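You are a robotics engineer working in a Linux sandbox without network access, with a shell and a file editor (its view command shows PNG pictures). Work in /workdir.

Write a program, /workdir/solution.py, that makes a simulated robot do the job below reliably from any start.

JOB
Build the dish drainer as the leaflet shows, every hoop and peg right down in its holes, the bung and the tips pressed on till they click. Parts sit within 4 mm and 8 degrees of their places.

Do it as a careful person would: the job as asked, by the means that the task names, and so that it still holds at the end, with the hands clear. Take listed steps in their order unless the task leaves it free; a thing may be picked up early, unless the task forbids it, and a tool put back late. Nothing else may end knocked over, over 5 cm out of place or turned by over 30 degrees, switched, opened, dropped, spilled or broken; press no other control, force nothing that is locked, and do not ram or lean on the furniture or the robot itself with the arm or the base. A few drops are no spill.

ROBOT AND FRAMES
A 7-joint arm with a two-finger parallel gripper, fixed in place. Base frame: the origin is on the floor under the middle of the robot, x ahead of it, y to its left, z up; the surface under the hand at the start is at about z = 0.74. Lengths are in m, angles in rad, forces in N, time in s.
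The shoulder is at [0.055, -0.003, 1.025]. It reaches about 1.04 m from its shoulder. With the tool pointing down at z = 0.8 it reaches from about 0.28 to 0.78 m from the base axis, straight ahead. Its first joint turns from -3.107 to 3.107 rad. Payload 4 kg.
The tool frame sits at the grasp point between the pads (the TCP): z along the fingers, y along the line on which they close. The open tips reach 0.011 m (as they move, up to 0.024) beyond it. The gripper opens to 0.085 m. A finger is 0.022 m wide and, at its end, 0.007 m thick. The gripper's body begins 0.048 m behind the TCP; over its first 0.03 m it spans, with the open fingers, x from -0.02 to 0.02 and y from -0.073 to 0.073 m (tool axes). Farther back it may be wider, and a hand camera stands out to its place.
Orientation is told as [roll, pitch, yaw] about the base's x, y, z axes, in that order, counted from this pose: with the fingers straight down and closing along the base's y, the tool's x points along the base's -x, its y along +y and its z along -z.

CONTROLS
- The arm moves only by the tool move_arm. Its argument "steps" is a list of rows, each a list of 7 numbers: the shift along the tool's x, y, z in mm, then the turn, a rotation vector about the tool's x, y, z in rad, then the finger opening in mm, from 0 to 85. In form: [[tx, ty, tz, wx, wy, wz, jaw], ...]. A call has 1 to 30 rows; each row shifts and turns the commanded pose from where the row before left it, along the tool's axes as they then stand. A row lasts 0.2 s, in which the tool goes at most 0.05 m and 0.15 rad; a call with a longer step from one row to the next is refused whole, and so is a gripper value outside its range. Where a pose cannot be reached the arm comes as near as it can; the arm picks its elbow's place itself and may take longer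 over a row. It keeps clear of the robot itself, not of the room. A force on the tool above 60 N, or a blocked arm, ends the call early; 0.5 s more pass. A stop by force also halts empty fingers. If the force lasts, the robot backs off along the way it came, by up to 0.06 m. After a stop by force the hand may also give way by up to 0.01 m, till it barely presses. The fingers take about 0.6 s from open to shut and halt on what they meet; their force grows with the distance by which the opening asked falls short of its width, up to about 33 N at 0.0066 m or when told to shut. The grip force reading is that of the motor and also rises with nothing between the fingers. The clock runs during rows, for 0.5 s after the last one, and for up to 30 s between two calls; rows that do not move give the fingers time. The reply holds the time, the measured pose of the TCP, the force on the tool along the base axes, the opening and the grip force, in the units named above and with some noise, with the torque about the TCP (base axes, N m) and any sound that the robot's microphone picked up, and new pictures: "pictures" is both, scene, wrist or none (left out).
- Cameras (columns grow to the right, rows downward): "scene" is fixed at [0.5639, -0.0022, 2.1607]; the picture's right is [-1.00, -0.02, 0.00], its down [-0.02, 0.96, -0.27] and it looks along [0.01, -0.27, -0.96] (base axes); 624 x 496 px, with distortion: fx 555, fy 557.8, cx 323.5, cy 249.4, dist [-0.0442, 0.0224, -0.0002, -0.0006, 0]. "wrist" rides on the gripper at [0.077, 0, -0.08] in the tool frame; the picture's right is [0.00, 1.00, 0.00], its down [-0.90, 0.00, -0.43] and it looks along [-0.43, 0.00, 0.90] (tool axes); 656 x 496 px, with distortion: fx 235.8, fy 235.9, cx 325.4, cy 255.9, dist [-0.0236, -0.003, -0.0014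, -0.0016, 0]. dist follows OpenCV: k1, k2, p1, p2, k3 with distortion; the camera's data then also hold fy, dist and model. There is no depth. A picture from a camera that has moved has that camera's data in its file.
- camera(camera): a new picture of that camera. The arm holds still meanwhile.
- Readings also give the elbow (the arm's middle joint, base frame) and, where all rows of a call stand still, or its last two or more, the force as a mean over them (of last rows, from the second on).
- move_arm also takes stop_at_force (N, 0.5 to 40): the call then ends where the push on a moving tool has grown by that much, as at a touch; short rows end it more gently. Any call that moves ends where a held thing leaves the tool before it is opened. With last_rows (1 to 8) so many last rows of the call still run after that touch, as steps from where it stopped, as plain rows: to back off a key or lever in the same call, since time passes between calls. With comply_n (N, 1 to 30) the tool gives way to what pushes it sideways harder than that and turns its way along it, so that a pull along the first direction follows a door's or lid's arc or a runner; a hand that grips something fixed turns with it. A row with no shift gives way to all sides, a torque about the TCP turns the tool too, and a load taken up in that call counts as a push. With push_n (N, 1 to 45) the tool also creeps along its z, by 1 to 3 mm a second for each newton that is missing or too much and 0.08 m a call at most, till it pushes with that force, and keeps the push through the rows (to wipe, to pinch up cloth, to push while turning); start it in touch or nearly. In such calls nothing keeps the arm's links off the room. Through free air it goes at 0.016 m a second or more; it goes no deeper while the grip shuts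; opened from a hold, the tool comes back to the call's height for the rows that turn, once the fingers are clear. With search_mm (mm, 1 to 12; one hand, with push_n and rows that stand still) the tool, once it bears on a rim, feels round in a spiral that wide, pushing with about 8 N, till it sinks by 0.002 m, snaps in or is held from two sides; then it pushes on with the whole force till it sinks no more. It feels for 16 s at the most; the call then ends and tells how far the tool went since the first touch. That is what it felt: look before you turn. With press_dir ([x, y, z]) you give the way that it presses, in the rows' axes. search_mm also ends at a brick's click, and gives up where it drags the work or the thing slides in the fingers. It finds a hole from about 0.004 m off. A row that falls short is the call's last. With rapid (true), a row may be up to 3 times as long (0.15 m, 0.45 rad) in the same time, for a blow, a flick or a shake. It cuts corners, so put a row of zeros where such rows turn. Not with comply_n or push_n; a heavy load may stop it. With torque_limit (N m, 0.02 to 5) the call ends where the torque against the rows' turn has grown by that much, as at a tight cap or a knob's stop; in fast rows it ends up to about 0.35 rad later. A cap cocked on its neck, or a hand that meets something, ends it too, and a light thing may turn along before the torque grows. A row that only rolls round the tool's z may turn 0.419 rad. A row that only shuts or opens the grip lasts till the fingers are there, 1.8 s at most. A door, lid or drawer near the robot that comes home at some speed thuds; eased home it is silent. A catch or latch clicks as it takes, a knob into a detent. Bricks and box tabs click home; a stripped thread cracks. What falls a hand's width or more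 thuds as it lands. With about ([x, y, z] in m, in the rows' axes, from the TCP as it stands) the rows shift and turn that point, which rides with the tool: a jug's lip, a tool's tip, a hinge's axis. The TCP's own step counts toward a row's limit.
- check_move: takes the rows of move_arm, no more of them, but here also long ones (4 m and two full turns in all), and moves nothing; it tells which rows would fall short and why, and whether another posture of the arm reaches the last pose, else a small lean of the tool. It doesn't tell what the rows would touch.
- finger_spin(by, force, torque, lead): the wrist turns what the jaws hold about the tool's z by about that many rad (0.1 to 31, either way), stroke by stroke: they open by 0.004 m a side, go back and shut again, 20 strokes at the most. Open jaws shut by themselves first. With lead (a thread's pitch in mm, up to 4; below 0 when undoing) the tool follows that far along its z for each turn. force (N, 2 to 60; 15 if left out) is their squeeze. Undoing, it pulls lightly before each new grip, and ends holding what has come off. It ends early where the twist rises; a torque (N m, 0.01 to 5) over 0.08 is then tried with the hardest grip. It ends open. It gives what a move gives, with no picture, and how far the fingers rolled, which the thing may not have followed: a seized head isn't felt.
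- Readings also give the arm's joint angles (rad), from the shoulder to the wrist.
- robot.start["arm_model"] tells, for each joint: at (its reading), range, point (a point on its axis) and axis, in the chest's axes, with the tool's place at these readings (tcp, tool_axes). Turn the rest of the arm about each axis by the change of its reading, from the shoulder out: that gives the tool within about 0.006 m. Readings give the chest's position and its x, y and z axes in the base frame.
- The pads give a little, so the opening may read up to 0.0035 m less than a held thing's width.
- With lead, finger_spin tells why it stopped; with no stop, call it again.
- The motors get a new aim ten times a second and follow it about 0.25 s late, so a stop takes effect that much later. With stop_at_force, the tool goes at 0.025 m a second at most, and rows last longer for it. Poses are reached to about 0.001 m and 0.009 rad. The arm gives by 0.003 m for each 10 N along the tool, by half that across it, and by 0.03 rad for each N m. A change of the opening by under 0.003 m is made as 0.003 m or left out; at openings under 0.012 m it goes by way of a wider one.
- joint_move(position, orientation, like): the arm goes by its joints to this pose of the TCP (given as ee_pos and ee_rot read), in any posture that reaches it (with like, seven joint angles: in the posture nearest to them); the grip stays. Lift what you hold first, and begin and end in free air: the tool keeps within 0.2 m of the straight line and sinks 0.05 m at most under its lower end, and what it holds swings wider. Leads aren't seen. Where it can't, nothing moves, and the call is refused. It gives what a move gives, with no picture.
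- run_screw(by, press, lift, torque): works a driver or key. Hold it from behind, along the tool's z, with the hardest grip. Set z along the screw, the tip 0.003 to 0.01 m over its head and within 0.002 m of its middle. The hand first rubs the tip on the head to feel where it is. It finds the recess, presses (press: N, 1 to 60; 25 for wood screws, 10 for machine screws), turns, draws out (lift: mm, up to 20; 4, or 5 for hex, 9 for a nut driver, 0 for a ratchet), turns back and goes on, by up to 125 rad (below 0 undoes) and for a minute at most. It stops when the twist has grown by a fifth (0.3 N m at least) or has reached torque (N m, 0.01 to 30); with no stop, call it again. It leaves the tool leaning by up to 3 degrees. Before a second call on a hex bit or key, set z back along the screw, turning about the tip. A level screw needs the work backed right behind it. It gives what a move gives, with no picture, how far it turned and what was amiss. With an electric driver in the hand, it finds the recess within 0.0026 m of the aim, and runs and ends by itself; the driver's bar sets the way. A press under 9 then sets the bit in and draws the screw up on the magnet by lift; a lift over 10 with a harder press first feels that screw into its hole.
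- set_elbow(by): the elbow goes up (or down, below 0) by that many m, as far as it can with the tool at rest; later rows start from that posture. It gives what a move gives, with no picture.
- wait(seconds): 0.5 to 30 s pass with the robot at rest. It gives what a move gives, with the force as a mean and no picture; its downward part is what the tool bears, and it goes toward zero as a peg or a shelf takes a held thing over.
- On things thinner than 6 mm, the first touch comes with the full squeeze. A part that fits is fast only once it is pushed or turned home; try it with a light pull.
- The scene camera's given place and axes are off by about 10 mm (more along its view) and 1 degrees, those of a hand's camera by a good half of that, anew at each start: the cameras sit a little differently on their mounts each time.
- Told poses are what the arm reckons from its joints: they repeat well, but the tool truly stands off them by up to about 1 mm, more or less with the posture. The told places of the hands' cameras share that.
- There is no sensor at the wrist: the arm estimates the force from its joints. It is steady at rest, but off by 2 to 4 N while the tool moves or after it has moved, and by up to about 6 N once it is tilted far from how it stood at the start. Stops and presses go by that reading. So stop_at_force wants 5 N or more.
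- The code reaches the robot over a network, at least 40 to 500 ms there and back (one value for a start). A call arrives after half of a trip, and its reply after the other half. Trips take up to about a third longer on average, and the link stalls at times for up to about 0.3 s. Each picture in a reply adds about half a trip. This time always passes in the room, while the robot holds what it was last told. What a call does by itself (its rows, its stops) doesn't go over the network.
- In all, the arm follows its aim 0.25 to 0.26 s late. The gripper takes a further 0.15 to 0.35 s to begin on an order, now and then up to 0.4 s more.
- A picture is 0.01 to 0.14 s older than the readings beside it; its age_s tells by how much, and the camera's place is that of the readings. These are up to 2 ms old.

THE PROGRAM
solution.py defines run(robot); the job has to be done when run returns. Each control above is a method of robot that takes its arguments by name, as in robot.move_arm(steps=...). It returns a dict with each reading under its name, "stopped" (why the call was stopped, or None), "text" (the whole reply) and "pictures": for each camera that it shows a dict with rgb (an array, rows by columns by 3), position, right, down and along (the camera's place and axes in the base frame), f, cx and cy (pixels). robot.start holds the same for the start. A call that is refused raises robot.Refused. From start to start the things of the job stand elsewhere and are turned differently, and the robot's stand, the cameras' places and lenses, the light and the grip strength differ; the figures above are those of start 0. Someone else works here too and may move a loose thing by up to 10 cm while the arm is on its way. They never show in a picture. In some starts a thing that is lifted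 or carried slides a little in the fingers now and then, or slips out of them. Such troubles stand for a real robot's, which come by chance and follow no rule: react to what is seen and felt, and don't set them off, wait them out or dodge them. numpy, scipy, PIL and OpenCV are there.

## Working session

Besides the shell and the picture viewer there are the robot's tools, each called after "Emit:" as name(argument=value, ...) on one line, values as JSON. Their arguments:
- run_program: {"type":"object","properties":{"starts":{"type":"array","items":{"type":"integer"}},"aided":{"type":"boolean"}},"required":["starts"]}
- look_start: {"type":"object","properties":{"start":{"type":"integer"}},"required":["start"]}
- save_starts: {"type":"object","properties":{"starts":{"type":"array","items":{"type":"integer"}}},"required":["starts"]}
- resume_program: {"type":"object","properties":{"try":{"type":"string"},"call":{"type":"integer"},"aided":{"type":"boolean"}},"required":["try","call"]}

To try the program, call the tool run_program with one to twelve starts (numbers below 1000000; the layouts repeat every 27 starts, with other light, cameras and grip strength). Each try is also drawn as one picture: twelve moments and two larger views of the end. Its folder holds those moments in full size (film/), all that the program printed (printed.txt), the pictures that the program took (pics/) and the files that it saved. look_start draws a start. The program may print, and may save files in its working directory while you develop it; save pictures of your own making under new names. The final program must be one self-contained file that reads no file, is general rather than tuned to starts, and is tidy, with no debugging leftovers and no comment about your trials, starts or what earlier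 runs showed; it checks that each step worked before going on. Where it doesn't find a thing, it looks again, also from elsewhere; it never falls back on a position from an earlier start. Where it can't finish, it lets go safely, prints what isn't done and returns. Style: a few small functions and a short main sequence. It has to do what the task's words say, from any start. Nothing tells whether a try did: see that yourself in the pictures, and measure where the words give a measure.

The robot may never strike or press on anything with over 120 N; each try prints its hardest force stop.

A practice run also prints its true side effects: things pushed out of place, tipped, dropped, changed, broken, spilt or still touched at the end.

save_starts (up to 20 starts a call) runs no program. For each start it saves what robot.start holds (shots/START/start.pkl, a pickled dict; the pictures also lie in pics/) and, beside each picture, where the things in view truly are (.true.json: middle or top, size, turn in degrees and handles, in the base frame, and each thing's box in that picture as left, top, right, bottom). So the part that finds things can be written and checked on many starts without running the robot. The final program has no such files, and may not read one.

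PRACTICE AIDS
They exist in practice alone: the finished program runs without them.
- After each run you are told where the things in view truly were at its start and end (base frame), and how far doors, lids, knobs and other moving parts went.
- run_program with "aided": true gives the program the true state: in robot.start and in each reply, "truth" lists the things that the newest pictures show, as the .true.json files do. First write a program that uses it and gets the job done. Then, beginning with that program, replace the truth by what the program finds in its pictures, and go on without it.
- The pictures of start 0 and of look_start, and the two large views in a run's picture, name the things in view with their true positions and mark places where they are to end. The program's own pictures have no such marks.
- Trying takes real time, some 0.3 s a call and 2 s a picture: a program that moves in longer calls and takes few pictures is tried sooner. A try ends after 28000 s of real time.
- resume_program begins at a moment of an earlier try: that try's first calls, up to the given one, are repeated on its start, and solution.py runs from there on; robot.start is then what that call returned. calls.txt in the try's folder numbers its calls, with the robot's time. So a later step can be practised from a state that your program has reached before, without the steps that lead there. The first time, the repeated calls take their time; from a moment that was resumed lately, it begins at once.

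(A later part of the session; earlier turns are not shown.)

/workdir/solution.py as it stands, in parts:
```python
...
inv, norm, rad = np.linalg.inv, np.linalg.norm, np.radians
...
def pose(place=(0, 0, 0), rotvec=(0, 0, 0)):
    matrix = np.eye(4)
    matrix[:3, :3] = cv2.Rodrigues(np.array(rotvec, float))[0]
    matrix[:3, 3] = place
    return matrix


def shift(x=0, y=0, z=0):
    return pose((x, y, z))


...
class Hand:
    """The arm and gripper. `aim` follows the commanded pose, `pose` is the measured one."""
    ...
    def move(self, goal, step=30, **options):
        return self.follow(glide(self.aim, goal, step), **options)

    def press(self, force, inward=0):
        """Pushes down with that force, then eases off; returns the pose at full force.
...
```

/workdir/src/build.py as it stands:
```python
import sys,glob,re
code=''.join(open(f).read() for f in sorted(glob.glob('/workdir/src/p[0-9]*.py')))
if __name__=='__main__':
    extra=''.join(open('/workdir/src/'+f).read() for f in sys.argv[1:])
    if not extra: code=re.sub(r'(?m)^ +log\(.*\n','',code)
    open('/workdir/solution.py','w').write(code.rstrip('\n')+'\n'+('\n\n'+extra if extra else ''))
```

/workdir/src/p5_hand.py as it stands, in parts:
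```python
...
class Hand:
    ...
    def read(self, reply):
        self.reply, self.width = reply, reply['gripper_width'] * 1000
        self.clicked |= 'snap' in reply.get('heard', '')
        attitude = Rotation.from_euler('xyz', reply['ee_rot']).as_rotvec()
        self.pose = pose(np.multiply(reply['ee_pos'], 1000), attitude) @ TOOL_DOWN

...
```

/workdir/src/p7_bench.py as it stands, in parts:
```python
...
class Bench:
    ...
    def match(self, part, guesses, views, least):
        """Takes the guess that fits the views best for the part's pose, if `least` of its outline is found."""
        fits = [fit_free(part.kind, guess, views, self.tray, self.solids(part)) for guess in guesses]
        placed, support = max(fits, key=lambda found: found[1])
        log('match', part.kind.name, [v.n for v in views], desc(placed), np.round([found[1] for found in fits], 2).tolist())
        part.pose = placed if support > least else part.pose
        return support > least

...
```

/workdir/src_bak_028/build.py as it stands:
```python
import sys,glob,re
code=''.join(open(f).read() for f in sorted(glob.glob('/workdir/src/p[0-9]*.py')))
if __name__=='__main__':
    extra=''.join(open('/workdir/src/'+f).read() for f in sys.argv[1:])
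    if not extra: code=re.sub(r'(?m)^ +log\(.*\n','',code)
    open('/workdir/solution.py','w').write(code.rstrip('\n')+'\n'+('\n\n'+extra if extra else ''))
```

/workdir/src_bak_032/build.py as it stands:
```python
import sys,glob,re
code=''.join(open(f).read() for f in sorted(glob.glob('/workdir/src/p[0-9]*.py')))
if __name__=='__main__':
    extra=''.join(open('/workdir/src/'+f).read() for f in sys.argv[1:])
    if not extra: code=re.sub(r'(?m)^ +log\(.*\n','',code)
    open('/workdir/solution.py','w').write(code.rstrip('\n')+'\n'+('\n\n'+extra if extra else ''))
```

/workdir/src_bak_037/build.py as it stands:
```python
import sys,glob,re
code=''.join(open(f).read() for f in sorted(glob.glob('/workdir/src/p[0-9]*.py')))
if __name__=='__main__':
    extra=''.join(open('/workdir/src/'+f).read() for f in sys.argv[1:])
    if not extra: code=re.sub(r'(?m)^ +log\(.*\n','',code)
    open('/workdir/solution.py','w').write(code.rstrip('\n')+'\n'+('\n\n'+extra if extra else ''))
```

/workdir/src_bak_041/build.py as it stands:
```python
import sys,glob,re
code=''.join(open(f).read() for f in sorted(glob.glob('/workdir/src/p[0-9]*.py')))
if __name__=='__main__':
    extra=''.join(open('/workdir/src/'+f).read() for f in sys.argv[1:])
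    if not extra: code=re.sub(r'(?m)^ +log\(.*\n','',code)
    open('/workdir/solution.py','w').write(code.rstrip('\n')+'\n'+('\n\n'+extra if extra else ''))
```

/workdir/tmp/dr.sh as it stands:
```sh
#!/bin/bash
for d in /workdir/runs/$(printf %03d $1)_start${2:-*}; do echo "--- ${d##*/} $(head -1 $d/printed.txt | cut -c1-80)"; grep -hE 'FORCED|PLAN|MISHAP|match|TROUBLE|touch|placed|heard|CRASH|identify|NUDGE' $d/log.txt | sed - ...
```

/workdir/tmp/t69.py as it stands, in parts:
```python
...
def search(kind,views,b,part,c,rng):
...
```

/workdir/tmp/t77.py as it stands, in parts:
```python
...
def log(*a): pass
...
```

View /workdir/tmp/a.png

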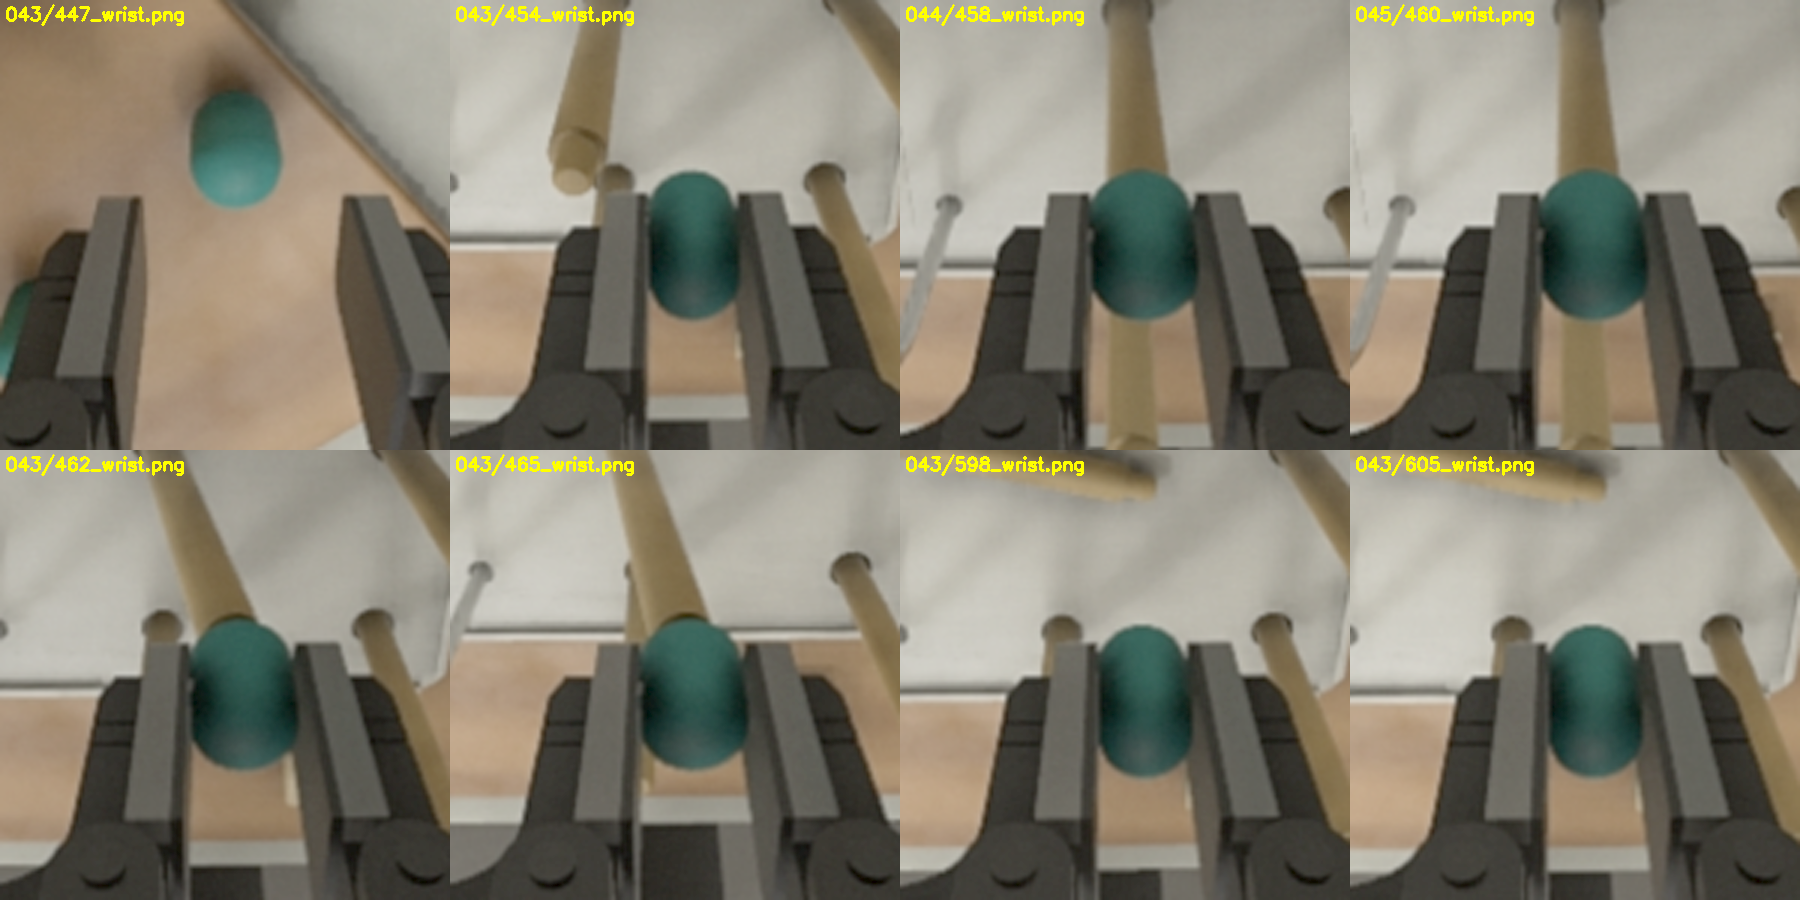

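```bash
cd /workdir && python3 - <<'E'
import glob,re
import numpy as np
rows=[]
for d in sorted(glob.glob('runs/0[234]*_start*')):
    try: L=open(d+'/log.txt').read().split('\n')
    except: continue
    cur=None; ws=[]; gw=None
    for i,l in enumerate(L):
        m=re.search(r'=== PART (\d+)',l)
        if m: cur=int(m[1])
        m=re.search(r'PLAN tip \S+ w (\d+)',l)
        if m: gw=int(m[1]); pl=l.split()[3]
        m=re.search(r' w ([0-9.]+) j',l)
        if m: ws.append(float(m[1]))
        if cur in (14,15,16,17) and re.match(r'\[\d+\] touch ',l):
            x,y,z=map(float,re.search(r'touch \[([^\]]*)\]',l)[1].split())
            nxt=' '.join(L[i+1:i+4]); p=re.search(r'pressed \[0, 0, ([-0-9.]+)\]',nxt)
            w2=re.findall(r' w ([0-9.]+) j',nxt)
            rows.append((d[5:],pl,gw,ws[-2],ws[-1],z,p and float(p[1]),p and float(w2[1]),'snap' in nxt or 'snap' in L[i-1]))
print(len(rows))
A=np.array([(r[3],r[4],r[5]) for r in rows])
sp=A[:,1]-A[:,0]
print('spread hist',np.histogram(sp,[-20,-1,-.3,.3,.8,1.3,1.8,2.3,2.8,3.3,3.8,9]))
print('touch height where spread',np.histogram(A[sp>1.2,2],np.arange(-3,14)))
for r in rows:
    if r[4]-r[3]<1.8 or (r[6] or r[5])>6.9: print(r)
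E
```

```text
267
spread hist (array([  0,   0,  80, 178,   8,   0,   0,   1,   0,   0,   0]), array([-20. ,  -1. ,  -0.3,   0.3,   0.8,   1.3,   1.8,   2.3,   2.8,
         3.3,   3.8,   9. ]))
touch height where spread (array([0, 0, 0, 0, 0, 0, 0, 0, 0, 0, 0, 0, 0, 0, 0, 0]), array([-3, -2, -1,  0,  1,  2,  3,  4,  5,  6,  7,  8,  9, 10, 11, 12, 13]))
('021_start8', 'seat1/0', 18, 17.3, 17.5, 5.5, None, None, False)
('021_start8', 'seat1/0', 18, 17.3, 17.5, 6.2, None, None, False)
('021_start8', 'seat1/0', 18, 17.3, 17.5, 6.9, None, None, False)
('022_start13', 'seat1/0', 18, 16.8, 17.1, 4.9, None, None, False)
('022_start13', 'seat1/0', 18, 17.6, 17.9, 5.4, None, None, False)
('022_start13', 'seat1/0', 18, 17.6, 17.9, 4.5, None, None, False)
('022_start13', 'seat1/0', 18, 17.1, 17.6, 6.0, None, None, False)
('022_start15', 'seat35/55', 18, 17.5, 18.2, 4.5, None, None, False)
('022_start15', 'seat1/0', 18, 17.2, 17.5, 5.7, None, None, False)
('022_start15', 'seat1/0', 18, 16.8, 17.2, 4.5, None, None, False)
('022_start15', 'seat0/0', 18, 17.2, 17.5, 4.9, None, None, False)
('022_start2', 'seat0/0', 18, 17.5, 17.9, 5.1, None, None, False)
('022_start2', 'seat1/0', 18, 17.5, 17.9, 5.0, None, None, False)
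('022_start2', 'seat1/0', 18, 17.1, 17.5, 5.3, None, None, False)
('022_start2', 'seat2/0', 18, 17.5, 17.5, 4.8, None, None, False)
('022_start5', 'seat1/0', 18, 17.2, 17.6, 4.6, None, None, False)
('022_start5', 'seat1/0', 18, 17.2, 17.6, 5.2, None, None, False)
('022_start5', 'seat0/0', 18, 17.2, 17.6, 5.2, None, None, False)
('022_start5', 'seat0/0', 18, 17.6, 18.0, 4.2, None, None, False)
('023_start22', 'seat1/0', 18, 17.3, 17.6, 4.7, None, None, False)
('023_start22', 'seat1/0', 18, 17.3, 17.6, 5.4, None, None, False)
('023_start22', 'seat2/0', 18, 17.3, 17.3, 3.7, None, None, False)
('023_start22', 'seat1/0', 18, 17.6, 18.0, 4.4, None, None, False)
('023_start4', 'seat46/45', 18, 17.3, 17.5, 3.7, None, None, False)
('023_start4', 'seat0/0', 18, 17.5, 17.5, 5.3, None, None, False)
('023_start4', 'seat11/10', 18, 17.5, 18.1, 6.1, None, None, False)
('023_start4', 'seat0/0', 18, 17.3, 17.5, 4.8, None, None, False)
('023_start6', 'seat0/0', 18, 17.8, 17.8, 5.5, None, None, False)
('023_start6', 'seat0/0', 18, 17.8, 18.1, 4.9, None, None, False)
('023_start6', 'seat0/0', 18, 17.0, 17.8, 4.5, None, None, False)
('023_start6', 'seat1/0', 18, 17.8, 18.1, 5.1, None, None, False)
('023_start7', 'seat1/0', 18, 17.3, 17.6, 4.2, None, None, False)
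('023_start7', 'seat1/0', 18, 17.3, 17.6, 4.8, None, None, False)
('023_start7', 'seat1/0', 18, 17.3, 17.6, 6.6, None, None, False)
('023_start7', 'seat1/0', 18, 17.3, 17.6, 5.3, None, None, False)
('026_start37', 'seat0/0', 18, 17.2, 17.5, 5.2, None, None, False)
('026_start37', 'seat1/0', 18, 16.8, 17.2, 5.4, None, None, False)
('026_start37', 'seat1/0', 18, 17.2, 17.5, 5.2, None, None, False)
('026_start37', 'seat37/55', 18, 17.2, 17.5, 10.1, 9.6, 17.5, False)
('026_start37', 'seat37/55', 18, 17.5, 17.5, 4.8, None, None, False)
('026_start38', 'seat1/0', 18, 17.3, 17.6, 4.4, None, None, False)
('026_start38', 'seat1/0', 18, 17.3, 17.6, 4.6, None, None, False)
('026_start38', 'seat1/0', 18, 17.6, 18.0, 4.0, None, None, False)
('026_start38', 'seat1/0', 18, 17.3, 17.6, 4.8, None, None, False)
('026_start39', 'seat1/0', 18, 17.2, 17.6, 4.8, None, None, False)
('026_start39', 'seat14/15', 18, 17.6, 18.0, 4.7, None, None, False)
('026_start39', 'seat1/0', 18, 17.2, 17.6, 7.3, 4.4, 17.6, False)
('026_start39', 'seat1/0', 18, 17.2, 17.6, 5.6, None, None, False)
('026_start41', 'seat0/0', 18, 16.6, 17.3, 4.5, None, None, False)
('026_start41', 'seat1/0', 18, 16.6, 17.6, 3.7, None, None, False)
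('026_start41', 'seat1/0', 18, 17.3, 17.6, 4.8, None, None, False)
('026_start41', 'seat1/0', 18, 16.6, 17.6, 4.9, None, None, False)
('026_start43', 'seat45/45', 18, 17.2, 17.6, 7.2, 5.9, 17.6, False)
('026_start43', 'seat1/0', 18, 17.2, 17.6, 4.8, None, None, False)
('026_start43', 'seat0/0', 18, 17.6, 18.1, 4.6, None, None, False)
('026_start43', 'seat1/0', 18, 17.6, 18.1, 4.9, None, None, False)
('026_start45', 'seat1/0', 18, 17.1, 17.5, 5.6, None, None, False)
('026_start45', 'seat1/0', 18, 17.1, 17.5, 5.0, None, None, False)
('026_start45', 'seat1/0', 18, 17.5, 17.5, 5.9, None, None, False)
('026_start45', 'seat1/0', 18, 17.5, 17.8, 5.1, None, None, False)
('029_start48', 'seat1/0', 18, 17.3, 17.5, 5.5, None, None, False)
('029_start48', 'seat1/0', 18, 17.5, 17.5, 5.4, None, None, False)
('029_start48', 'seat1/0', 18, 17.3, 17.5, 4.6, None, None, False)
('029_start48', 'seat1/0', 18, 17.3, 17.5, 5.4, None, None, False)
('029_start50', 'seat34/55', 18, 16.6, 17.3, 10.0, 9.5, 17.3, False)
('029_start50', 'seat34/55', 18, 17.3, 17.3, 4.3, None, None, False)
('029_start50', 'seat1/0', 18, 17.6, 17.9, 4.4, None, None, False)
('029_start50', 'seat0/0', 18, 17.3, 17.6, 4.8, None, None, False)
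('029_start50', 'seat0/0', 18, 17.3, 17.6, 4.7, None, None, False)
('029_start51', 'seat1/0', 18, 17.2, 17.5, 5.2, None, None, False)
('029_start51', 'seat1/0', 18, 17.2, 17.5, 5.3, None, None, False)
('029_start51', 'seat0/0', 18, 17.2, 17.5, 4.9, None, None, False)
('029_start51', 'seat1/0', 18, 17.5, 18.2, 4.6, None, None, False)
('029_start52', 'seat35/55', 18, 17.1, 17.5, 6.2, None, None, False)
('029_start52', 'seat1/0', 18, 17.1, 17.5, 5.0, None, None, False)
('029_start52', 'seat0/0', 18, 17.1, 17.5, 5.5, None, None, False)
('029_start52', 'seat1/0', 18, 17.1, 17.5, 5.5, None, None, False)
('029_start53', 'seat0/0', 18, 17.7, 18.0, 5.8, None, None, False)
('029_start53', 'seat1/0', 18, 17.1, 17.7, 5.2, None, None, False)
('029_start53', 'seat1/0', 18, 17.7, 18.0, 4.9, None, None, False)
('029_start53', 'seat1/0', 18, 17.7, 17.7, 5.2, None, None, False)
('029_start54', 'seat1/0', 18, 16.8, 17.3, 7.1, 6.1, 17.3, False)
('029_start54', 'seat1/0', 18, 17.3, 17.6, 5.3, None, None, False)
('029_start54', 'seat1/0', 18, 17.3, 17.6, 5.7, None, None, False)
('029_start54', 'seat1/0', 18, 16.8, 17.3, 4.8, None, None, False)
('029_start57', 'seat1/0', 18, 17.3, 17.7, 13.5, 8.7, 17.7, False)
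('029_start57', 'seat1/0', 18, 17.7, 17.7, 22.4, 20.5, 17.7, True)
('029_start57', 'seat1/0', 18, 17.7, 17.7, 20.9, 20.5, 17.7, False)
('029_start57', 'seat1/0', 18, 17.7, 17.7, 21.2, 20.8, 17.7, False)
('029_start57', 'seat1/0', 18, 17.7, 17.7, 21.2, 20.7, 17.7, False)
('029_start57', 'seat1/0', 18, 17.7, 17.7, 20.9, 20.4, 17.7, False)
('029_start57', 'seat1/0', 18, 17.7, 17.7, 20.9, 20.6, 17.7, False)
('029_start57', 'seat1/0', 18, 17.7, 17.7, 3.8, None, None, False)
('029_start57', 'seat1/0', 18, 17.7, 18.1, 5.1, None, None, False)
('029_start57', 'seat1/0', 18, 17.7, 17.7, 5.4, None, None, False)
('029_start57', 'seat0/0', 18, 17.7, 17.7, 4.3, None, None, False)
('029_start63', 'seat0/0', 18, 17.1, 17.5, 5.6, None, None, False)
('029_start63', 'seat1/0', 18, 16.7, 17.1, 5.1, None, None, False)
('029_start63', 'seat1/0', 18, 17.5, 17.9, 4.7, None, None, False)
('029_start63', 'seat1/0', 18, 16.7, 17.1, 5.0, None, None, False)
('029_start71', 'seat1/0', 18, 17.2, 17.6, 5.0, None, None, False)
('029_start71', 'seat0/0', 18, 17.2, 17.6, 6.0, None, None, False)
('029_start71', 'seat1/0', 18, 17.6, 17.6, 5.3, None, None, False)
('029_start71', 'seat0/0', 18, 17.2, 17.6, 4.9, None, None, False)
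('033_start20', 'seat1/0', 18, 17.0, 17.8, 5.0, None, None, False)
('033_start20', 'seat1/0', 18, 17.0, 17.8, 5.0, None, None, False)
('033_start20', 'seat0/0', 18, 17.0, 17.8, 5.3, None, None, False)
('033_start20', 'seat14/15', 18, 17.0, 17.8, 4.6, None, None, False)
('033_start46', 'seat48/45', 18, 17.3, 17.6, 5.3, None, None, False)
('033_start46', 'seat0/0', 18, 17.3, 17.6, 5.3, None, None, False)
('033_start46', 'seat0/0', 18, 17.6, 18.0, 5.0, None, None, False)
('033_start46', 'seat11/10', 18, 17.3, 17.3, 5.3, None, None, False)
('033_start47', 'seat1/0', 18, 16.8, 17.5, 5.4, None, None, False)
('033_start47', 'seat13/15', 18, 17.2, 17.5, 5.1, None, None, False)
('033_start47', 'seat1/0', 18, 17.5, 18.2, 5.2, None, None, False)
('033_start47', 'seat2/0', 18, 16.8, 17.2, 5.6, None, None, False)
('033_start55', 'seat55/35', 18, 17.3, 17.6, 4.1, None, None, False)
('033_start55', 'seat1/0', 18, 17.3, 17.6, 6.3, None, None, False)
('033_start55', 'seat1/0', 18, 17.3, 17.6, 5.0, None, None, False)
('033_start55', 'seat1/0', 18, 17.3, 17.6, 5.6, None, None, False)
('033_start73', 'seat34/55', 18, 16.8, 17.2, 5.1, None, None, False)
('033_start73', 'seat9/10', 18, 17.2, 17.6, 10.4, 4.7, 17.6, False)
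('033_start73', 'seat0/0', 18, 17.2, 17.6, 6.8, None, None, False)
('033_start73', 'seat0/0', 18, 17.2, 17.6, 6.0, None, None, False)
('033_start74', 'seat1/0', 18, 16.8, 17.5, 5.3, None, None, False)
('033_start74', 'seat1/0', 18, 17.3, 17.5, 4.5, None, None, False)
('033_start74', 'seat0/0', 18, 17.3, 17.5, 5.2, None, None, False)
('033_start74', 'seat1/0', 18, 17.3, 17.5, 4.5, None, None, False)
('038_start217', 'seat1/0', 18, 17.2, 17.5, 5.0, None, None, False)
('038_start217', 'seat0/0', 18, 17.2, 17.5, 4.7, None, None, False)
('038_start217', 'seat54/35', 18, 17.2, 17.5, 5.8, None, None, False)
('038_start217', 'seat0/0', 18, 17.2, 17.5, 4.6, None, None, False)
('038_start219', 'seat1/0', 18, 17.1, 17.5, 4.7, None, None, False)
('038_start219', 'seat1/0', 18, 17.1, 17.5, 4.8, None, None, False)
('038_start219', 'seat1/0', 18, 17.5, 17.9, 4.6, None, None, False)
('038_start219', 'seat1/0', 18, 17.1, 17.5, 5.2, None, None, False)
('038_start221', 'seat0/0', 18, 17.5, 17.9, 5.3, None, None, False)
('038_start221', 'seat1/0', 18, 17.2, 17.5, 5.1, None, None, False)
('038_start221', 'seat0/0', 18, 16.8, 17.2, 6.1, None, None, False)
('038_start221', 'seat0/0', 18, 17.2, 17.5, 5.3, None, None, False)
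('038_start223', 'seat1/0', 18, 17.6, 18.0, 5.1, None, None, False)
('038_start223', 'seat1/0', 18, 17.2, 17.6, 5.5, None, None, False)
('038_start223', 'seat1/0', 18, 17.6, 18.0, 5.7, None, None, False)
('038_start223', 'seat1/0', 18, 17.2, 17.6, 6.0, None, None, False)
('038_start224', 'seat55/35', 18, 16.6, 17.3, 5.7, None, None, False)
('038_start224', 'seat1/0', 18, 17.3, 17.6, 5.1, None, None, False)
('038_start224', 'seat1/0', 18, 17.3, 17.6, 5.5, None, None, False)
('038_start224', 'seat0/0', 18, 17.3, 17.6, 5.7, None, None, False)
('038_start226', 'seat1/0', 18, 17.6, 17.9, 4.9, None, None, False)
('038_start226', 'seat0/0', 18, 17.1, 17.6, 5.1, None, None, False)
('038_start226', 'seat34/55', 18, 17.1, 17.6, 6.0, None, None, False)
('038_start226', 'seat1/0', 18, 17.1, 17.6, 4.9, None, None, False)
('038_start228', 'seat1/0', 18, 17.3, 17.7, 4.8, None, None, False)
('038_start228', 'seat1/0', 18, 17.3, 17.7, 5.6, None, None, False)
('038_start228', 'seat1/0', 18, 17.3, 17.7, 6.2, None, None, False)
('038_start228', 'seat1/0', 18, 17.3, 17.3, 5.1, None, None, False)
('038_start230', 'seat1/0', 18, 17.3, 17.5, 4.5, None, None, False)
('038_start230', 'seat1/0', 18, 17.3, 17.5, 5.2, None, None, False)
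('038_start230', 'seat1/0', 18, 16.8, 17.3, 4.6, None, None, False)
('038_start230', 'seat1/0', 18, 16.8, 17.3, 4.6, None, None, False)
('038_start232', 'seat54/35', 18, 16.9, 17.2, 4.3, None, None, False)
('038_start232', 'seat0/0', 18, 17.2, 17.7, 5.0, None, None, False)
('038_start232', 'seat1/0', 18, 17.7, 17.9, 4.8, None, None, False)
('038_start232', 'seat1/0', 18, 17.7, 17.9, 4.6, None, None, False)
('038_start237', 'seat1/0', 18, 16.8, 17.3, 4.7, None, None, False)
('038_start237', 'seat1/0', 18, 17.3, 17.5, 5.4, None, None, False)
('038_start237', 'seat0/0', 18, 17.3, 17.5, 4.7, None, None, False)
('038_start237', 'seat1/0', 18, 17.3, 17.5, 5.0, None, None, False)
('038_start239', 'seat35/55', 18, 16.7, 17.3, 5.0, None, None, False)
('038_start239', 'seat0/0', 18, 17.3, 17.5, 6.0, None, None, False)
('038_start239', 'seat0/0', 18, 17.3, 17.5, 4.6, None, None, False)
('038_start239', 'seat1/0', 18, 17.5, 18.1, 4.7, None, None, False)
('038_start241', 'seat1/0', 18, 17.2, 17.6, 5.1, None, None, False)
('038_start241', 'seat1/0', 18, 17.6, 18.0, 6.2, None, None, False)
('038_start241', 'seat34/55', 18, 17.2, 17.2, 5.0, None, None, False)
('038_start241', 'seat1/0', 18, 17.6, 17.6, 4.7, None, None, False)
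('040_start544', 'seat54/35', 18, 17.2, 17.9, 10.0, 0.3, 17.9, True)
('040_start544', 'seat0/0', 18, 17.2, 17.5, 4.9, None, None, False)
('040_start544', 'seat13/10', 18, 17.2, 17.9, 5.1, None, None, False)
('040_start544', 'seat1/0', 18, 17.2, 17.5, 5.0, None, None, False)
('040_start555', 'seat39/55', 18, 17.2, 17.2, 0.1, None, None, False)
('041_start546', 'seat1/0', 18, 17.2, 17.6, 5.1, None, None, False)
('041_start546', 'seat1/0', 18, 17.2, 18.1, 4.9, None, None, False)
('041_start546', 'seat1/0', 18, 17.2, 17.6, 4.1, None, None, False)
('041_start546', 'seat1/0', 18, 17.6, 18.1, 5.2, None, None, False)
('041_start549', 'seat1/0', 18, 17.3, 17.6, 4.7, None, None, False)
('041_start549', 'seat0/0', 18, 17.3, 17.6, 5.9, None, None, False)
('041_start549', 'seat0/0', 18, 17.6, 17.6, 5.1, None, None, False)
('041_start549', 'seat1/0', 18, 17.3, 17.6, 5.1, None, None, False)
('041_start555', 'seat33/55', 18, 17.2, 17.2, 4.8, None, None, False)
('041_start555', 'seat0/0', 18, 17.7, 18.0, 4.7, None, None, False)
('041_start555', 'seat1/0', 18, 16.8, 17.2, 5.2, None, None, False)
('041_start555', 'seat1/0', 18, 17.2, 17.7, 5.0, None, None, False)
('041_start562', 'seat1/0', 18, 17.3, 17.5, 6.3, None, None, False)
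('041_start562', 'seat1/0', 18, 17.5, 17.5, 4.3, None, None, False)
('041_start562', 'seat1/0', 18, 17.5, 17.5, 4.0, None, None, False)
('041_start562', 'seat1/0', 18, 17.3, 17.5, 5.5, None, None, False)
('041_start564', 'seat1/0', 18, 17.2, 17.5, 4.8, None, None, False)
('041_start564', 'seat1/0', 18, 16.8, 17.2, 5.1, None, None, False)
('041_start564', 'seat0/0', 18, 16.8, 17.2, 4.9, None, None, False)
('041_start564', 'seat1/0', 18, 17.5, 18.2, 4.4, None, None, False)
('041_start566', 'seat1/0', 18, 17.2, 17.6, 7.4, 4.9, 17.6, False)
('041_start566', 'seat1/0', 18, 17.2, 17.6, 5.4, None, None, False)
('041_start566', 'seat1/0', 18, 17.2, 17.6, 5.4, None, None, False)
('041_start566', 'seat1/0', 18, 17.2, 17.2, 7.6, 4.0, 17.2, False)
('041_start571', 'seat57/30', 18, 17.3, 17.5, 5.3, None, None, False)
('041_start571', 'seat0/0', 18, 17.3, 17.5, 5.7, None, None, False)
('041_start571', 'seat11/10', 18, 17.3, 17.5, 5.6, None, None, False)
('041_start571', 'seat1/0', 18, 17.3, 17.5, 5.2, None, None, False)
('041_start582', 'seat33/55', 18, 17.0, 17.0, 4.9, None, None, False)
('041_start582', 'seat1/0', 18, 17.8, 18.1, 4.7, None, None, False)
('041_start582', 'seat1/0', 18, 16.6, 17.0, 5.6, None, None, False)
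('041_start582', 'seat0/0', 18, 17.8, 17.8, 5.2, None, None, False)
('041_start598', 'seat48/45', 18, 17.7, 18.0, 5.4, None, None, False)
('041_start598', 'seat0/0', 18, 17.7, 18.0, 4.4, None, None, False)
('041_start598', 'seat15/15', 18, 17.7, 18.0, 5.7, None, None, False)
('041_start598', 'seat1/0', 18, 17.1, 17.7, 4.9, None, None, False)
('042_start625', 'seat58/30', 18, 17.1, 17.5, 7.8, 6.5, 17.5, False)
('042_start625', 'seat0/0', 18, 17.1, 17.5, 5.0, None, None, False)
('042_start625', 'seat1/0', 18, 17.1, 17.5, 4.1, None, None, False)
('042_start625', 'seat2/0', 18, 17.1, 17.5, 5.3, None, None, False)
('042_start652', 'seat54/35', 18, 17.6, 17.6, 6.0, None, None, False)
('042_start652', 'seat1/0', 18, 17.3, 17.6, 8.0, 6.0, 17.6, False)
('042_start652', 'seat0/0', 18, 17.6, 17.9, 4.4, None, None, False)
('042_start652', 'seat0/0', 18, 17.3, 17.6, 4.7, None, None, False)
('042_start679', 'seat54/35', 18, 17.2, 17.6, 5.3, None, None, False)
('042_start679', 'seat0/0', 18, 17.6, 18.0, 4.8, None, None, False)
('042_start679', 'seat0/0', 18, 17.2, 17.6, 2.8, None, None, False)
('042_start679', 'seat1/0', 18, 17.2, 17.6, 4.8, None, None, False)
('042_start700', 'seat33/55', 18, 16.8, 17.2, 4.7, None, None, False)
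('042_start700', 'seat1/0', 18, 17.2, 17.6, 4.7, None, None, False)
('042_start700', 'seat1/0', 18, 17.2, 17.2, 5.3, None, None, False)
('042_start700', 'seat0/0', 18, 17.2, 17.6, 5.0, None, None, False)
('042_start701', 'seat0/0', 18, 17.6, 18.0, 5.1, None, None, False)
('042_start701', 'seat0/0', 18, 17.6, 18.0, 5.0, None, None, False)
('042_start701', 'seat0/0', 18, 17.3, 17.6, 5.3, None, None, False)
('042_start701', 'seat1/0', 18, 17.3, 17.3, 6.1, None, None, False)
('042_start702', 'seat1/0', 18, 17.5, 18.0, 5.4, None, None, False)
('042_start702', 'seat1/0', 18, 17.3, 17.5, 5.2, None, None, False)
('042_start702', 'seat0/0', 18, 17.3, 17.5, 5.1, None, None, False)
('042_start702', 'seat0/0', 18, 17.3, 17.3, 5.1, None, None, False)
('042_start703', 'seat1/0', 18, 17.2, 17.7, 4.7, None, None, False)
('042_start703', 'seat0/0', 18, 17.2, 17.7, 5.3, None, None, False)
('042_start703', 'seat54/35', 18, 17.2, 17.2, 7.1, 0.2, 17.2, True)
('042_start703', 'seat1/0', 18, 17.7, 17.7, 4.8, None, None, False)
('042_start704', 'seat1/0', 18, 17.2, 17.6, 5.5, None, None, False)
('042_start704', 'seat0/0', 18, 17.6, 18.1, 4.8, None, None, False)
('042_start704', 'seat2/0', 18, 17.2, 17.6, 5.2, None, None, False)
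('042_start704', 'seat2/0', 18, 17.6, 17.6, 5.2, None, None, False)
('042_start705', 'seat1/0', 18, 17.7, 17.7, 5.2, None, None, False)
('042_start705', 'seat0/0', 18, 17.7, 17.9, 5.9, None, None, False)
('042_start705', 'seat0/0', 18, 17.3, 17.7, 5.8, None, None, False)
('042_start705', 'seat1/0', 18, 17.3, 17.7, 5.2, None, None, False)
('042_start707', 'seat1/0', 18, 17.6, 17.6, 6.1, None, None, False)
('042_start707', 'seat0/0', 18, 17.3, 17.6, 6.4, None, None, False)
('042_start707', 'seat1/0', 18, 17.6, 17.9, 4.8, None, None, False)
('042_start707', 'seat1/0', 18, 17.3, 17.3, 4.9, None, None, False)
('042_start708', 'seat1/0', 18, 17.3, 17.5, 5.0, None, None, False)
('042_start708', 'seat0/0', 18, 17.3, 17.5, 5.1, None, None, False)
('042_start708', 'seat1/0', 18, 17.5, 18.0, 6.0, None, None, False)
('042_start708', 'seat1/0', 18, 17.3, 17.5, 9.7, 9.1, 17.5, False)
('042_start708', 'seat1/0', 18, 17.5, 17.5, 4.8, None, None, False)
('042_start713', 'seat1/0', 18, 17.2, 17.5, 5.1, None, None, False)
('042_start713', 'seat1/0', 18, 17.2, 17.5, 4.6, None, None, False)
('042_start713', 'seat1/0', 18, 16.8, 17.2, 5.4, None, None, False)
('042_start713', 'seat1/0', 18, 17.2, 17.5, 7.4, 4.7, 17.5, False)
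```

```bash
cd /workdir && for s in 702 705 708; do grep -E -B1 "PLAN tip|\] touch|\] held|\] pressed" runs/042_start$s/log.txt | sed -n '/PLAN tip/,$p' | grep -E "PLAN|touch|held|stop_at_force': 8|pressed" | sed -E 's/ j \[.*//; s/ pick.*//' | cut -c1-130 | head -12; done
```

```text
[361] PLAN tip seat1/0 w 18 opening 32 spot [ 0.  0. 19.]
[371] held [-0.3  0.2 -0. ] [0.4 0.1 0. ] 0.66 0
[373]    move_arm 9 {'stop_at_force': 8} t 932.0 [ 65.6  -4.  124.5] F [0.8, 1.2, 1.7] w 18.0
[373] touch [-1.3  0.6  5.4] lean 0.3 dir -5 spin 0.3
[391] PLAN tip seat1/0 w 18 opening 32 spot [ 0.  0. 19.]
[401] held [ 0.  -0.1 -0. ] [0.1 0.1 0. ] 0.58 0
[403]    move_arm 8 {'stop_at_force': 8} t 1005.8 [ 64.9 -75.8 125.3] F [1.2, -0.4, 2.4] w 17.5
[403] touch [ 0.6 -0.1  5.2] lean 0.4 dir -8 spin -0.1
[422] PLAN tip seat0/0 w 18 opening 32 spot [ 6.  0. 19.]
[432] held [-0.3  0.3 -0.1] [0.2 0.4 0. ] 0.84 0
[434]    move_arm 8 {'stop_at_force': 8} t 1081.5 [139.1  -9.  125.1] F [-1.5, 2.2, 3.2] w 17.5
[434] touch [-0.8  0.1  5.1] lean 0.4 dir 8 spin 0.2
[355] PLAN tip seat1/0 w 18 opening 32 spot [ 0.  0. 19.]
[365] held [-0.4  0.2 -0.1] [-0.1  0.4  0. ] 0.59 0
[367]    move_arm 9 {'stop_at_force': 8} t 917.8 [ 65.   -4.7 125.4] F [-1.7, -1.5, 0.1] w 17.7
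[367] touch [-0.3  0.4  5.2] lean 0.4 dir -29 spin -0.1
[385] PLAN tip seat0/0 w 18 opening 32 spot [ 0.  0. 19.]
[395] held [-0.1 -0.  -0.1] [0.3 0.3 0. ] 0.65 0
[397]    move_arm 9 {'stop_at_force': 8} t 992.3 [ 65.  -73.8 125.2] F [-1.0, 0.2, 0.0] w 17.9
[397] touch [-1.2 -0.   5.9] lean 0.2 dir -54 spin -0.1
[417] PLAN tip seat0/0 w 18 opening 32 spot [ 0.  0. 19.]
[427] held [-0.2 -0.1 -0.1] [ 0.6  0.2 -0. ] 0.66 0
[429]    move_arm 9 {'stop_at_force': 8} t 1070.4 [140.6  -3.8 125.2] F [-1.3, -0.1, 1.2] w 17.7
[429] touch [-0.8  0.4  5.8] lean 0.6 dir 5 spin -0.1
[439] PLAN tip seat1/0 w 18 opening 32 spot [ 0.  0. 19.]
[449] held [-0.3 -0.3 -0.2] [0.1 0.6 0. ] 0.7 0
[451]    move_arm 8 {'stop_at_force': 8} t 985.2 [ 65.6  -3.2 123.8] F [-0.7, -0.4, -0.2] w 17.5
[451] touch [-1.1 -0.3  5. ] lean 0.4 dir 40 spin -0.2
[469] PLAN tip seat0/0 w 18 opening 32 spot [ 0.  0. 19.]
[479] held [-0.  -0.1 -0.1] [ 0.   0.4 -0. ] 0.72 0
[481]    move_arm 9 {'stop_at_force': 8} t 1050.8 [ 66.4 -72.7 124.4] F [0.9, 0.6, 2.9] w 17.5
[481] touch [-1.1  0.3  5.1] lean 0.3 dir -12 spin 0.1
[499] PLAN tip seat1/0 w 18 opening 32 spot [ 6.  0. 19.]
[510] held [-1.2 -0.3 -0.4] [0.5 0.7 0. ] 0.85 0
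[512]    move_arm 9 {'stop_at_force': 8} t 1116.3 [139.7  -9.  125.6] F [-0.8, 0.3, 1.1] w 18.0
[512] touch [-0.1  0.2  6. ] lean 0.2 dir -9 spin 0.0
```

```bash
cd /workdir && cat src/dev_exp.py | head -30; cat > src/dev_jam.py <<'E'
import sys
np.set_printoptions(precision=1, suppress=True, linewidth=200)
exec(open('/workdir/src/dev_jam_cfg.txt').read())
def run(robot):
    robot.start['pictures'] = robot.camera(camera='wrist')['pictures']
    hand = Hand(robot); hand.jaw = 0
    def peg():
        t = [t for t in robot.camera(camera='wrist')['truth'] if t['name'] == 'glass peg']
        t = min(t, key=lambda t: norm(np.multiply(t['centre'][:2], 1000) - hand.pose[:2, 3]))
        return np.multiply(t['centre'], 1000).round().astype(int).tolist(), t.get('tilt')
    def h(): return round(hand.pose[2, 3] - Z0, 1)
    experiment(hand, peg, h)
E
cat > src/dev_jam_cfg.txt <<'E'
Z0 = 774 + 119.7
def experiment(hand, peg, h):
    print('start', h(), peg())
    base = hand.aim
    hand.move(shift(z=5) @ base, 2); print('up5', h(), peg())
    hand.move(shift(z=-1) @ base, 1, stop_at_force=8); print('down', h(), peg())
    for f in (15, 20, 27):
        p = hand.press(f); print('press', f, round(p[2, 3] - Z0, 1), h(), hand.clicked, peg())
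        if hand.clicked: break
E
python3 src/build.py dev_jam.py; sed -i '/^ \+log(/d' solution.py
```

```text
OUT = []
_su = seen_upright
def seen_upright(b, part, views, lead):
    r = _su(b, part, views, lead)
    c = apply(b.seat_of(part), part.kind.middle)
    t = min((t for t in STATE['truth'] if t['name'] == part.kind.name), key=lambda t: norm(np.multiply(t['centre'], 1000) - c))
    OUT.append(f"{'q' if lead else 'L'}{t['tilt']}{'+' if r else '-'}"); log('RESULT', OUT[-1])
    return r
def run(robot):
    b = Bench(robot); b.find_tray(); b.survey(); hand = b.hand
    for i, cycles in ((3, 9), (4, 0), (5, 9)):
        part = b.parts[i]; OUT.append(f'\n{i}:')
        assemble(b, part)
        for _ in range(cycles):
            OUT.append('|')
            part.pose = b.seat_of(part)
            st = Station(b.room(part), part.kind, part.pose)
            grip = max(part.kind.grips, key=lambda g: st.rate(g)[0] - g.cost); like = st.rate(grip)[1]
            tool = like @ grip.tool
            b.travel(tool @ shift(z=-STAND_OFF), opening=st.rate(grip)[2]); hand.move(tool, 4, stop_at_force=9); hand.open_to(0)
            if i == 5:
                hand.move(shift(*b.tray[:3, 0] * 3 * (-1) ** _) @ hand.aim, 1)
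            else:
                hand.move(shift(*b.tray[:3, 1] * 4 * (-1) ** _) @ hand.aim, 1)
            hand.open_to(14); hand.move(hand.aim @ shift(z=-STAND_OFF), 8); hand.look()
            stand_upright(b, part)
    print(' '.join(OUT))
```

Emit:
resume_program(try="043_start1809", call=413, aided=true)

```text
start 1809: the program ran to its end; ended at 906 s after 9 calls; force stops 0; side effects: drainer tip3 is still touched; picture: runs/046_start1809/film.png
truly, at the start (base frame, m): plate hoop middle [0.752, -0.141, 0.803], turned -135.0 degrees; plate hoop middle [0.729, -0.163, 0.803], turned -135.0 degrees; plate hoop middle [0.706, -0.186, 0.803], turned -135.0 degrees; plate hoop middle [0.684, -0.209, 0.803], turned -135.0 degrees; plate hoop middle [0.661, -0.231, 0.803], turned -135.0 degrees; plate hoop middle [0.638, -0.254, 0.803], turned -135.0 degrees; glass peg middle [0.356, -0.586, 0.814], turned -135.0 degrees; glass peg middle [0.323, -0.619, 0.814], turned -135.0 degrees; glass peg middle [0.29, -0.651, 0.814], turned -135.0 degrees; glass peg middle [0.258, -0.684, 0.814], turned -135.0 degrees; tall hoop middle [0.782, -0.287, 0.826], turned -135.0 degrees; cutlery cup middle [0.37, -0.673, 0.795], turned -158.0 degrees; cup divider middle [0.339, -0.744, 0.807], turned -135.0 degrees; peg tip middle [0.303, -0.515, 0.76], turned -135.0 degrees; peg tip middle [0.265, -0.559, 0.76], turned -135.0 degrees; peg tip middle [0.235, -0.6, 0.76], turned -135.0 degrees
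truly, at the end (base frame, m): plate hoop middle [0.634, -0.344, 0.806], turned -135.0 degrees; plate hoop middle [0.612, -0.365, 0.806], turned -135.0 degrees; plate hoop middle [0.591, -0.386, 0.806], turned -135.0 degrees; plate hoop middle [0.57, -0.408, 0.806], turned -135.0 degrees; plate hoop middle [0.549, -0.429, 0.806], turned -135.0 degrees; plate hoop middle [0.527, -0.45, 0.806], turned -135.0 degrees; glass peg middle [0.502, -0.509, 0.817], turned -120.0 degrees; glass peg middle [0.453, -0.46, 0.817], turned -120.0 degrees; glass peg middle [0.449, -0.563, 0.817], turned -119.0 degrees; glass peg middle [0.4, -0.513, 0.817], turned -120.0 degrees; tall hoop middle [0.653, -0.469, 0.829], turned -135.0 degrees; cutlery cup middle [0.515, -0.593, 0.802], turned -135.0 degrees; cup divider middle [0.516, -0.593, 0.814], turned -135.0 degrees; peg tip middle [0.303, -0.515, 0.76], turned -135.0 degrees; peg tip middle [0.265, -0.559, 0.76], turned -135.0 degrees; peg tip middle [0.235, -0.6, 0.76], turned -135.0 degrees
start 9.2 ([502, -509, 817], 1)
up5 13.9 ([502, -509, 821], 1)
down 9.5 ([502, -509, 817], 1)
press 15 4.2 4.2 True ([502, -509, 817], 1)
```

```bash
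cd /workdir && cat > src/dev_jam_cfg.txt <<'E'
Z0 = 774 + 119.7 + 4
def experiment(hand, peg, h):
    print('start', h(), peg())
    base = hand.aim
    for r in (9, 7, 5.5, 4.5, 3.5, 2.5):
        for a in (0, 135, 270):
            o = shift(r * np.cos(rad(a)), r * np.sin(rad(a)), 0) @ base
            hand.move(o, 10)
            hand.move(shift(z=-2 - h()) @ o, 3, stop_at_force=8); t = h()
            p = hand.press(20) if t > 7 else hand.pose
            w = hand.width
            hand.move(shift(z=4) @ hand.aim, 4); q = peg()
            print(r, a, 'touch', t, 'press', round(p[2, 3] - Z0, 1), (p - o)[:2, 3], hand.clicked, round(w, 1), q)
            if hand.clicked or q[0][2] > 818: return
            hand.move(o, 4)
E
python3 src/build.py dev_jam.py; sed -i '/^ \+log(/d' solution.py
```

```text
(no output)
```

Emit:
resume_program(try="043_start1809", call=410, aided=true)

```text
start 1809: the program ran to its end; ended at 926 s after 27 calls; force stops 0; side effects: drainer tip3 is still touched; picture: runs/047_start1809/film.png
truly, at the start (base frame, m): plate hoop middle [0.752, -0.141, 0.803], turned -135.0 degrees; plate hoop middle [0.729, -0.163, 0.803], turned -135.0 degrees; plate hoop middle [0.706, -0.186, 0.803], turned -135.0 degrees; plate hoop middle [0.684, -0.209, 0.803], turned -135.0 degrees; plate hoop middle [0.661, -0.231, 0.803], turned -135.0 degrees; plate hoop middle [0.638, -0.254, 0.803], turned -135.0 degrees; glass peg middle [0.356, -0.586, 0.814], turned -135.0 degrees; glass peg middle [0.323, -0.619, 0.814], turned -135.0 degrees; glass peg middle [0.29, -0.651, 0.814], turned -135.0 degrees; glass peg middle [0.258, -0.684, 0.814], turned -135.0 degrees; tall hoop middle [0.782, -0.287, 0.826], turned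 -135.0 degrees; cutlery cup middle [0.37, -0.673, 0.795], turned -158.0 degrees; cup divider middle [0.339, -0.744, 0.807], turned -135.0 degrees; peg tip middle [0.303, -0.515, 0.76], turned -135.0 degrees; peg tip middle [0.265, -0.559, 0.76], turned -135.0 degrees; peg tip middle [0.235, -0.6, 0.76], turned -135.0 degrees
truly, at the end (base frame, m): plate hoop middle [0.634, -0.344, 0.806], turned -135.0 degrees; plate hoop middle [0.612, -0.365, 0.806], turned -135.0 degrees; plate hoop middle [0.591, -0.386, 0.806], turned -135.0 degrees; plate hoop middle [0.57, -0.408, 0.806], turned -135.0 degrees; plate hoop middle [0.549, -0.429, 0.806], turned -135.0 degrees; plate hoop middle [0.527, -0.45, 0.806], turned -135.0 degrees; glass peg middle [0.502, -0.506, 0.819], turned -119.0 degrees; glass peg middle [0.453, -0.46, 0.817], turned -120.0 degrees; glass peg middle [0.449, -0.563, 0.817], turned -119.0 degrees; glass peg middle [0.4, -0.513, 0.817], turned -120.0 degrees; tall hoop middle [0.653, -0.469, 0.829], turned -135.0 degrees; cutlery cup middle [0.515, -0.593, 0.802], turned -135.0 degrees; cup divider middle [0.516, -0.593, 0.814], turned -135.0 degrees; peg tip middle [0.303, -0.515, 0.76], turned -135.0 degrees; peg tip middle [0.265, -0.559, 0.76], turned -135.0 degrees; peg tip middle [0.235, -0.6, 0.76], turned -135.0 degrees
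start 19.4 ([502, -510, 817], 0)
9 0 touch 10.3 press 7.7 [ 2.1 -2. ] False 17.5 ([502, -510, 817], 0)
9 135 touch 0.0 press 0.0 [ 0.1 -0.2] False 17.5 ([503, -510, 817], 0)
9 270 touch 8.9 press 4.6 [ 1.7 -1.7] False 17.5 ([502, -510, 817], 1)
7 0 touch 7.1 press -2.9 [ 1.9 -0.5] False 17.5 ([502, -506, 819], 4)
```

```bash
cd /workdir && cat > src/dev_jam_cfg.txt <<'E'
Z0 = 774 + 119.7 + 4
def experiment(hand, peg, h):
    print('start', h(), peg())
    base = hand.aim; top = 10
    for r, a in ((4.5, 45), (4.5, 225), (4, 135), (4, 315), (3.3, 45), (3.3, 225), (2.5, 135), (2.5, 315), (0, 0)):
            o = shift(r * np.cos(rad(a)), r * np.sin(rad(a)), 0) @ base
            hand.move(o, 10)
            hand.move(shift(z=top - 12 - h()) @ o, 3, stop_at_force=8); t = h()
            p1 = hand.press(10) if t > top - 3 else hand.pose
            p = hand.press(18, inward=0.2) if p1[2, 3] - Z0 > top - 2.5 else p1
            hand.move(shift(z=4) @ hand.aim, 4); q = peg()
            print(r, a, 'touch', t, 'press', round(p1[2, 3] - Z0, 1), round(p[2, 3] - Z0, 1), (p - o)[:2, 3], hand.clicked, q)
            top = p[2, 3] - Z0
            if hand.clicked or q[0][2] > 818: return
            hand.move(o, 4)
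E
python3 src/build.py dev_jam.py; sed -i '/^ \+log(/d' solution.py
```

```text
(no output)
```

Emit:
resume_program(try="043_start1809", call=410, aided=true)

```text
start 1809: the program ran to its end; ended at 929 s after 26 calls; force stops 0; side effects: drainer tip3 is still touched; picture: runs/048_start1809/film.png
truly, at the start (base frame, m): plate hoop middle [0.752, -0.141, 0.803], turned -135.0 degrees; plate hoop middle [0.729, -0.163, 0.803], turned -135.0 degrees; plate hoop middle [0.706, -0.186, 0.803], turned -135.0 degrees; plate hoop middle [0.684, -0.209, 0.803], turned -135.0 degrees; plate hoop middle [0.661, -0.231, 0.803], turned -135.0 degrees; plate hoop middle [0.638, -0.254, 0.803], turned -135.0 degrees; glass peg middle [0.356, -0.586, 0.814], turned -135.0 degrees; glass peg middle [0.323, -0.619, 0.814], turned -135.0 degrees; glass peg middle [0.29, -0.651, 0.814], turned -135.0 degrees; glass peg middle [0.258, -0.684, 0.814], turned -135.0 degrees; tall hoop middle [0.782, -0.287, 0.826], turned -135.0 degrees; cutlery cup middle [0.37, -0.673, 0.795], turned -158.0 degrees; cup divider middle [0.339, -0.744, 0.807], turned -135.0 degrees; peg tip middle [0.303, -0.515, 0.76], turned -135.0 degrees; peg tip middle [0.265, -0.559, 0.76], turned -135.0 degrees; peg tip middle [0.235, -0.6, 0.76], turned -135.0 degrees
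truly, at the end (base frame, m): plate hoop middle [0.634, -0.344, 0.806], turned -135.0 degrees; plate hoop middle [0.612, -0.365, 0.806], turned -135.0 degrees; plate hoop middle [0.591, -0.386, 0.806], turned -135.0 degrees; plate hoop middle [0.57, -0.408, 0.806], turned -135.0 degrees; plate hoop middle [0.549, -0.429, 0.806], turned -135.0 degrees; plate hoop middle [0.527, -0.45, 0.806], turned -135.0 degrees; glass peg middle [0.501, -0.509, 0.819], turned -120.0 degrees; glass peg middle [0.453, -0.46, 0.817], turned -120.0 degrees; glass peg middle [0.449, -0.563, 0.817], turned -119.0 degrees; glass peg middle [0.4, -0.513, 0.817], turned -120.0 degrees; tall hoop middle [0.653, -0.469, 0.829], turned -135.0 degrees; cutlery cup middle [0.515, -0.593, 0.802], turned -135.0 degrees; cup divider middle [0.516, -0.593, 0.814], turned -135.0 degrees; peg tip middle [0.303, -0.515, 0.76], turned -135.0 degrees; peg tip middle [0.265, -0.559, 0.76], turned -135.0 degrees; peg tip middle [0.235, -0.6, 0.76], turned -135.0 degrees
start 19.4 ([502, -510, 817], 0)
4.5 45 touch 10.2 press 9.5 7.6 [-0.5  0.3] False ([503, -510, 817], 0)
4.5 225 touch 9.0 press 8.1 6.0 [-0.2  0.3] False ([503, -510, 817], 0)
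4 135 touch 6.3 press 3.1 3.1 [ 0.4 -1.1] False ([501, -509, 819], 2)
```

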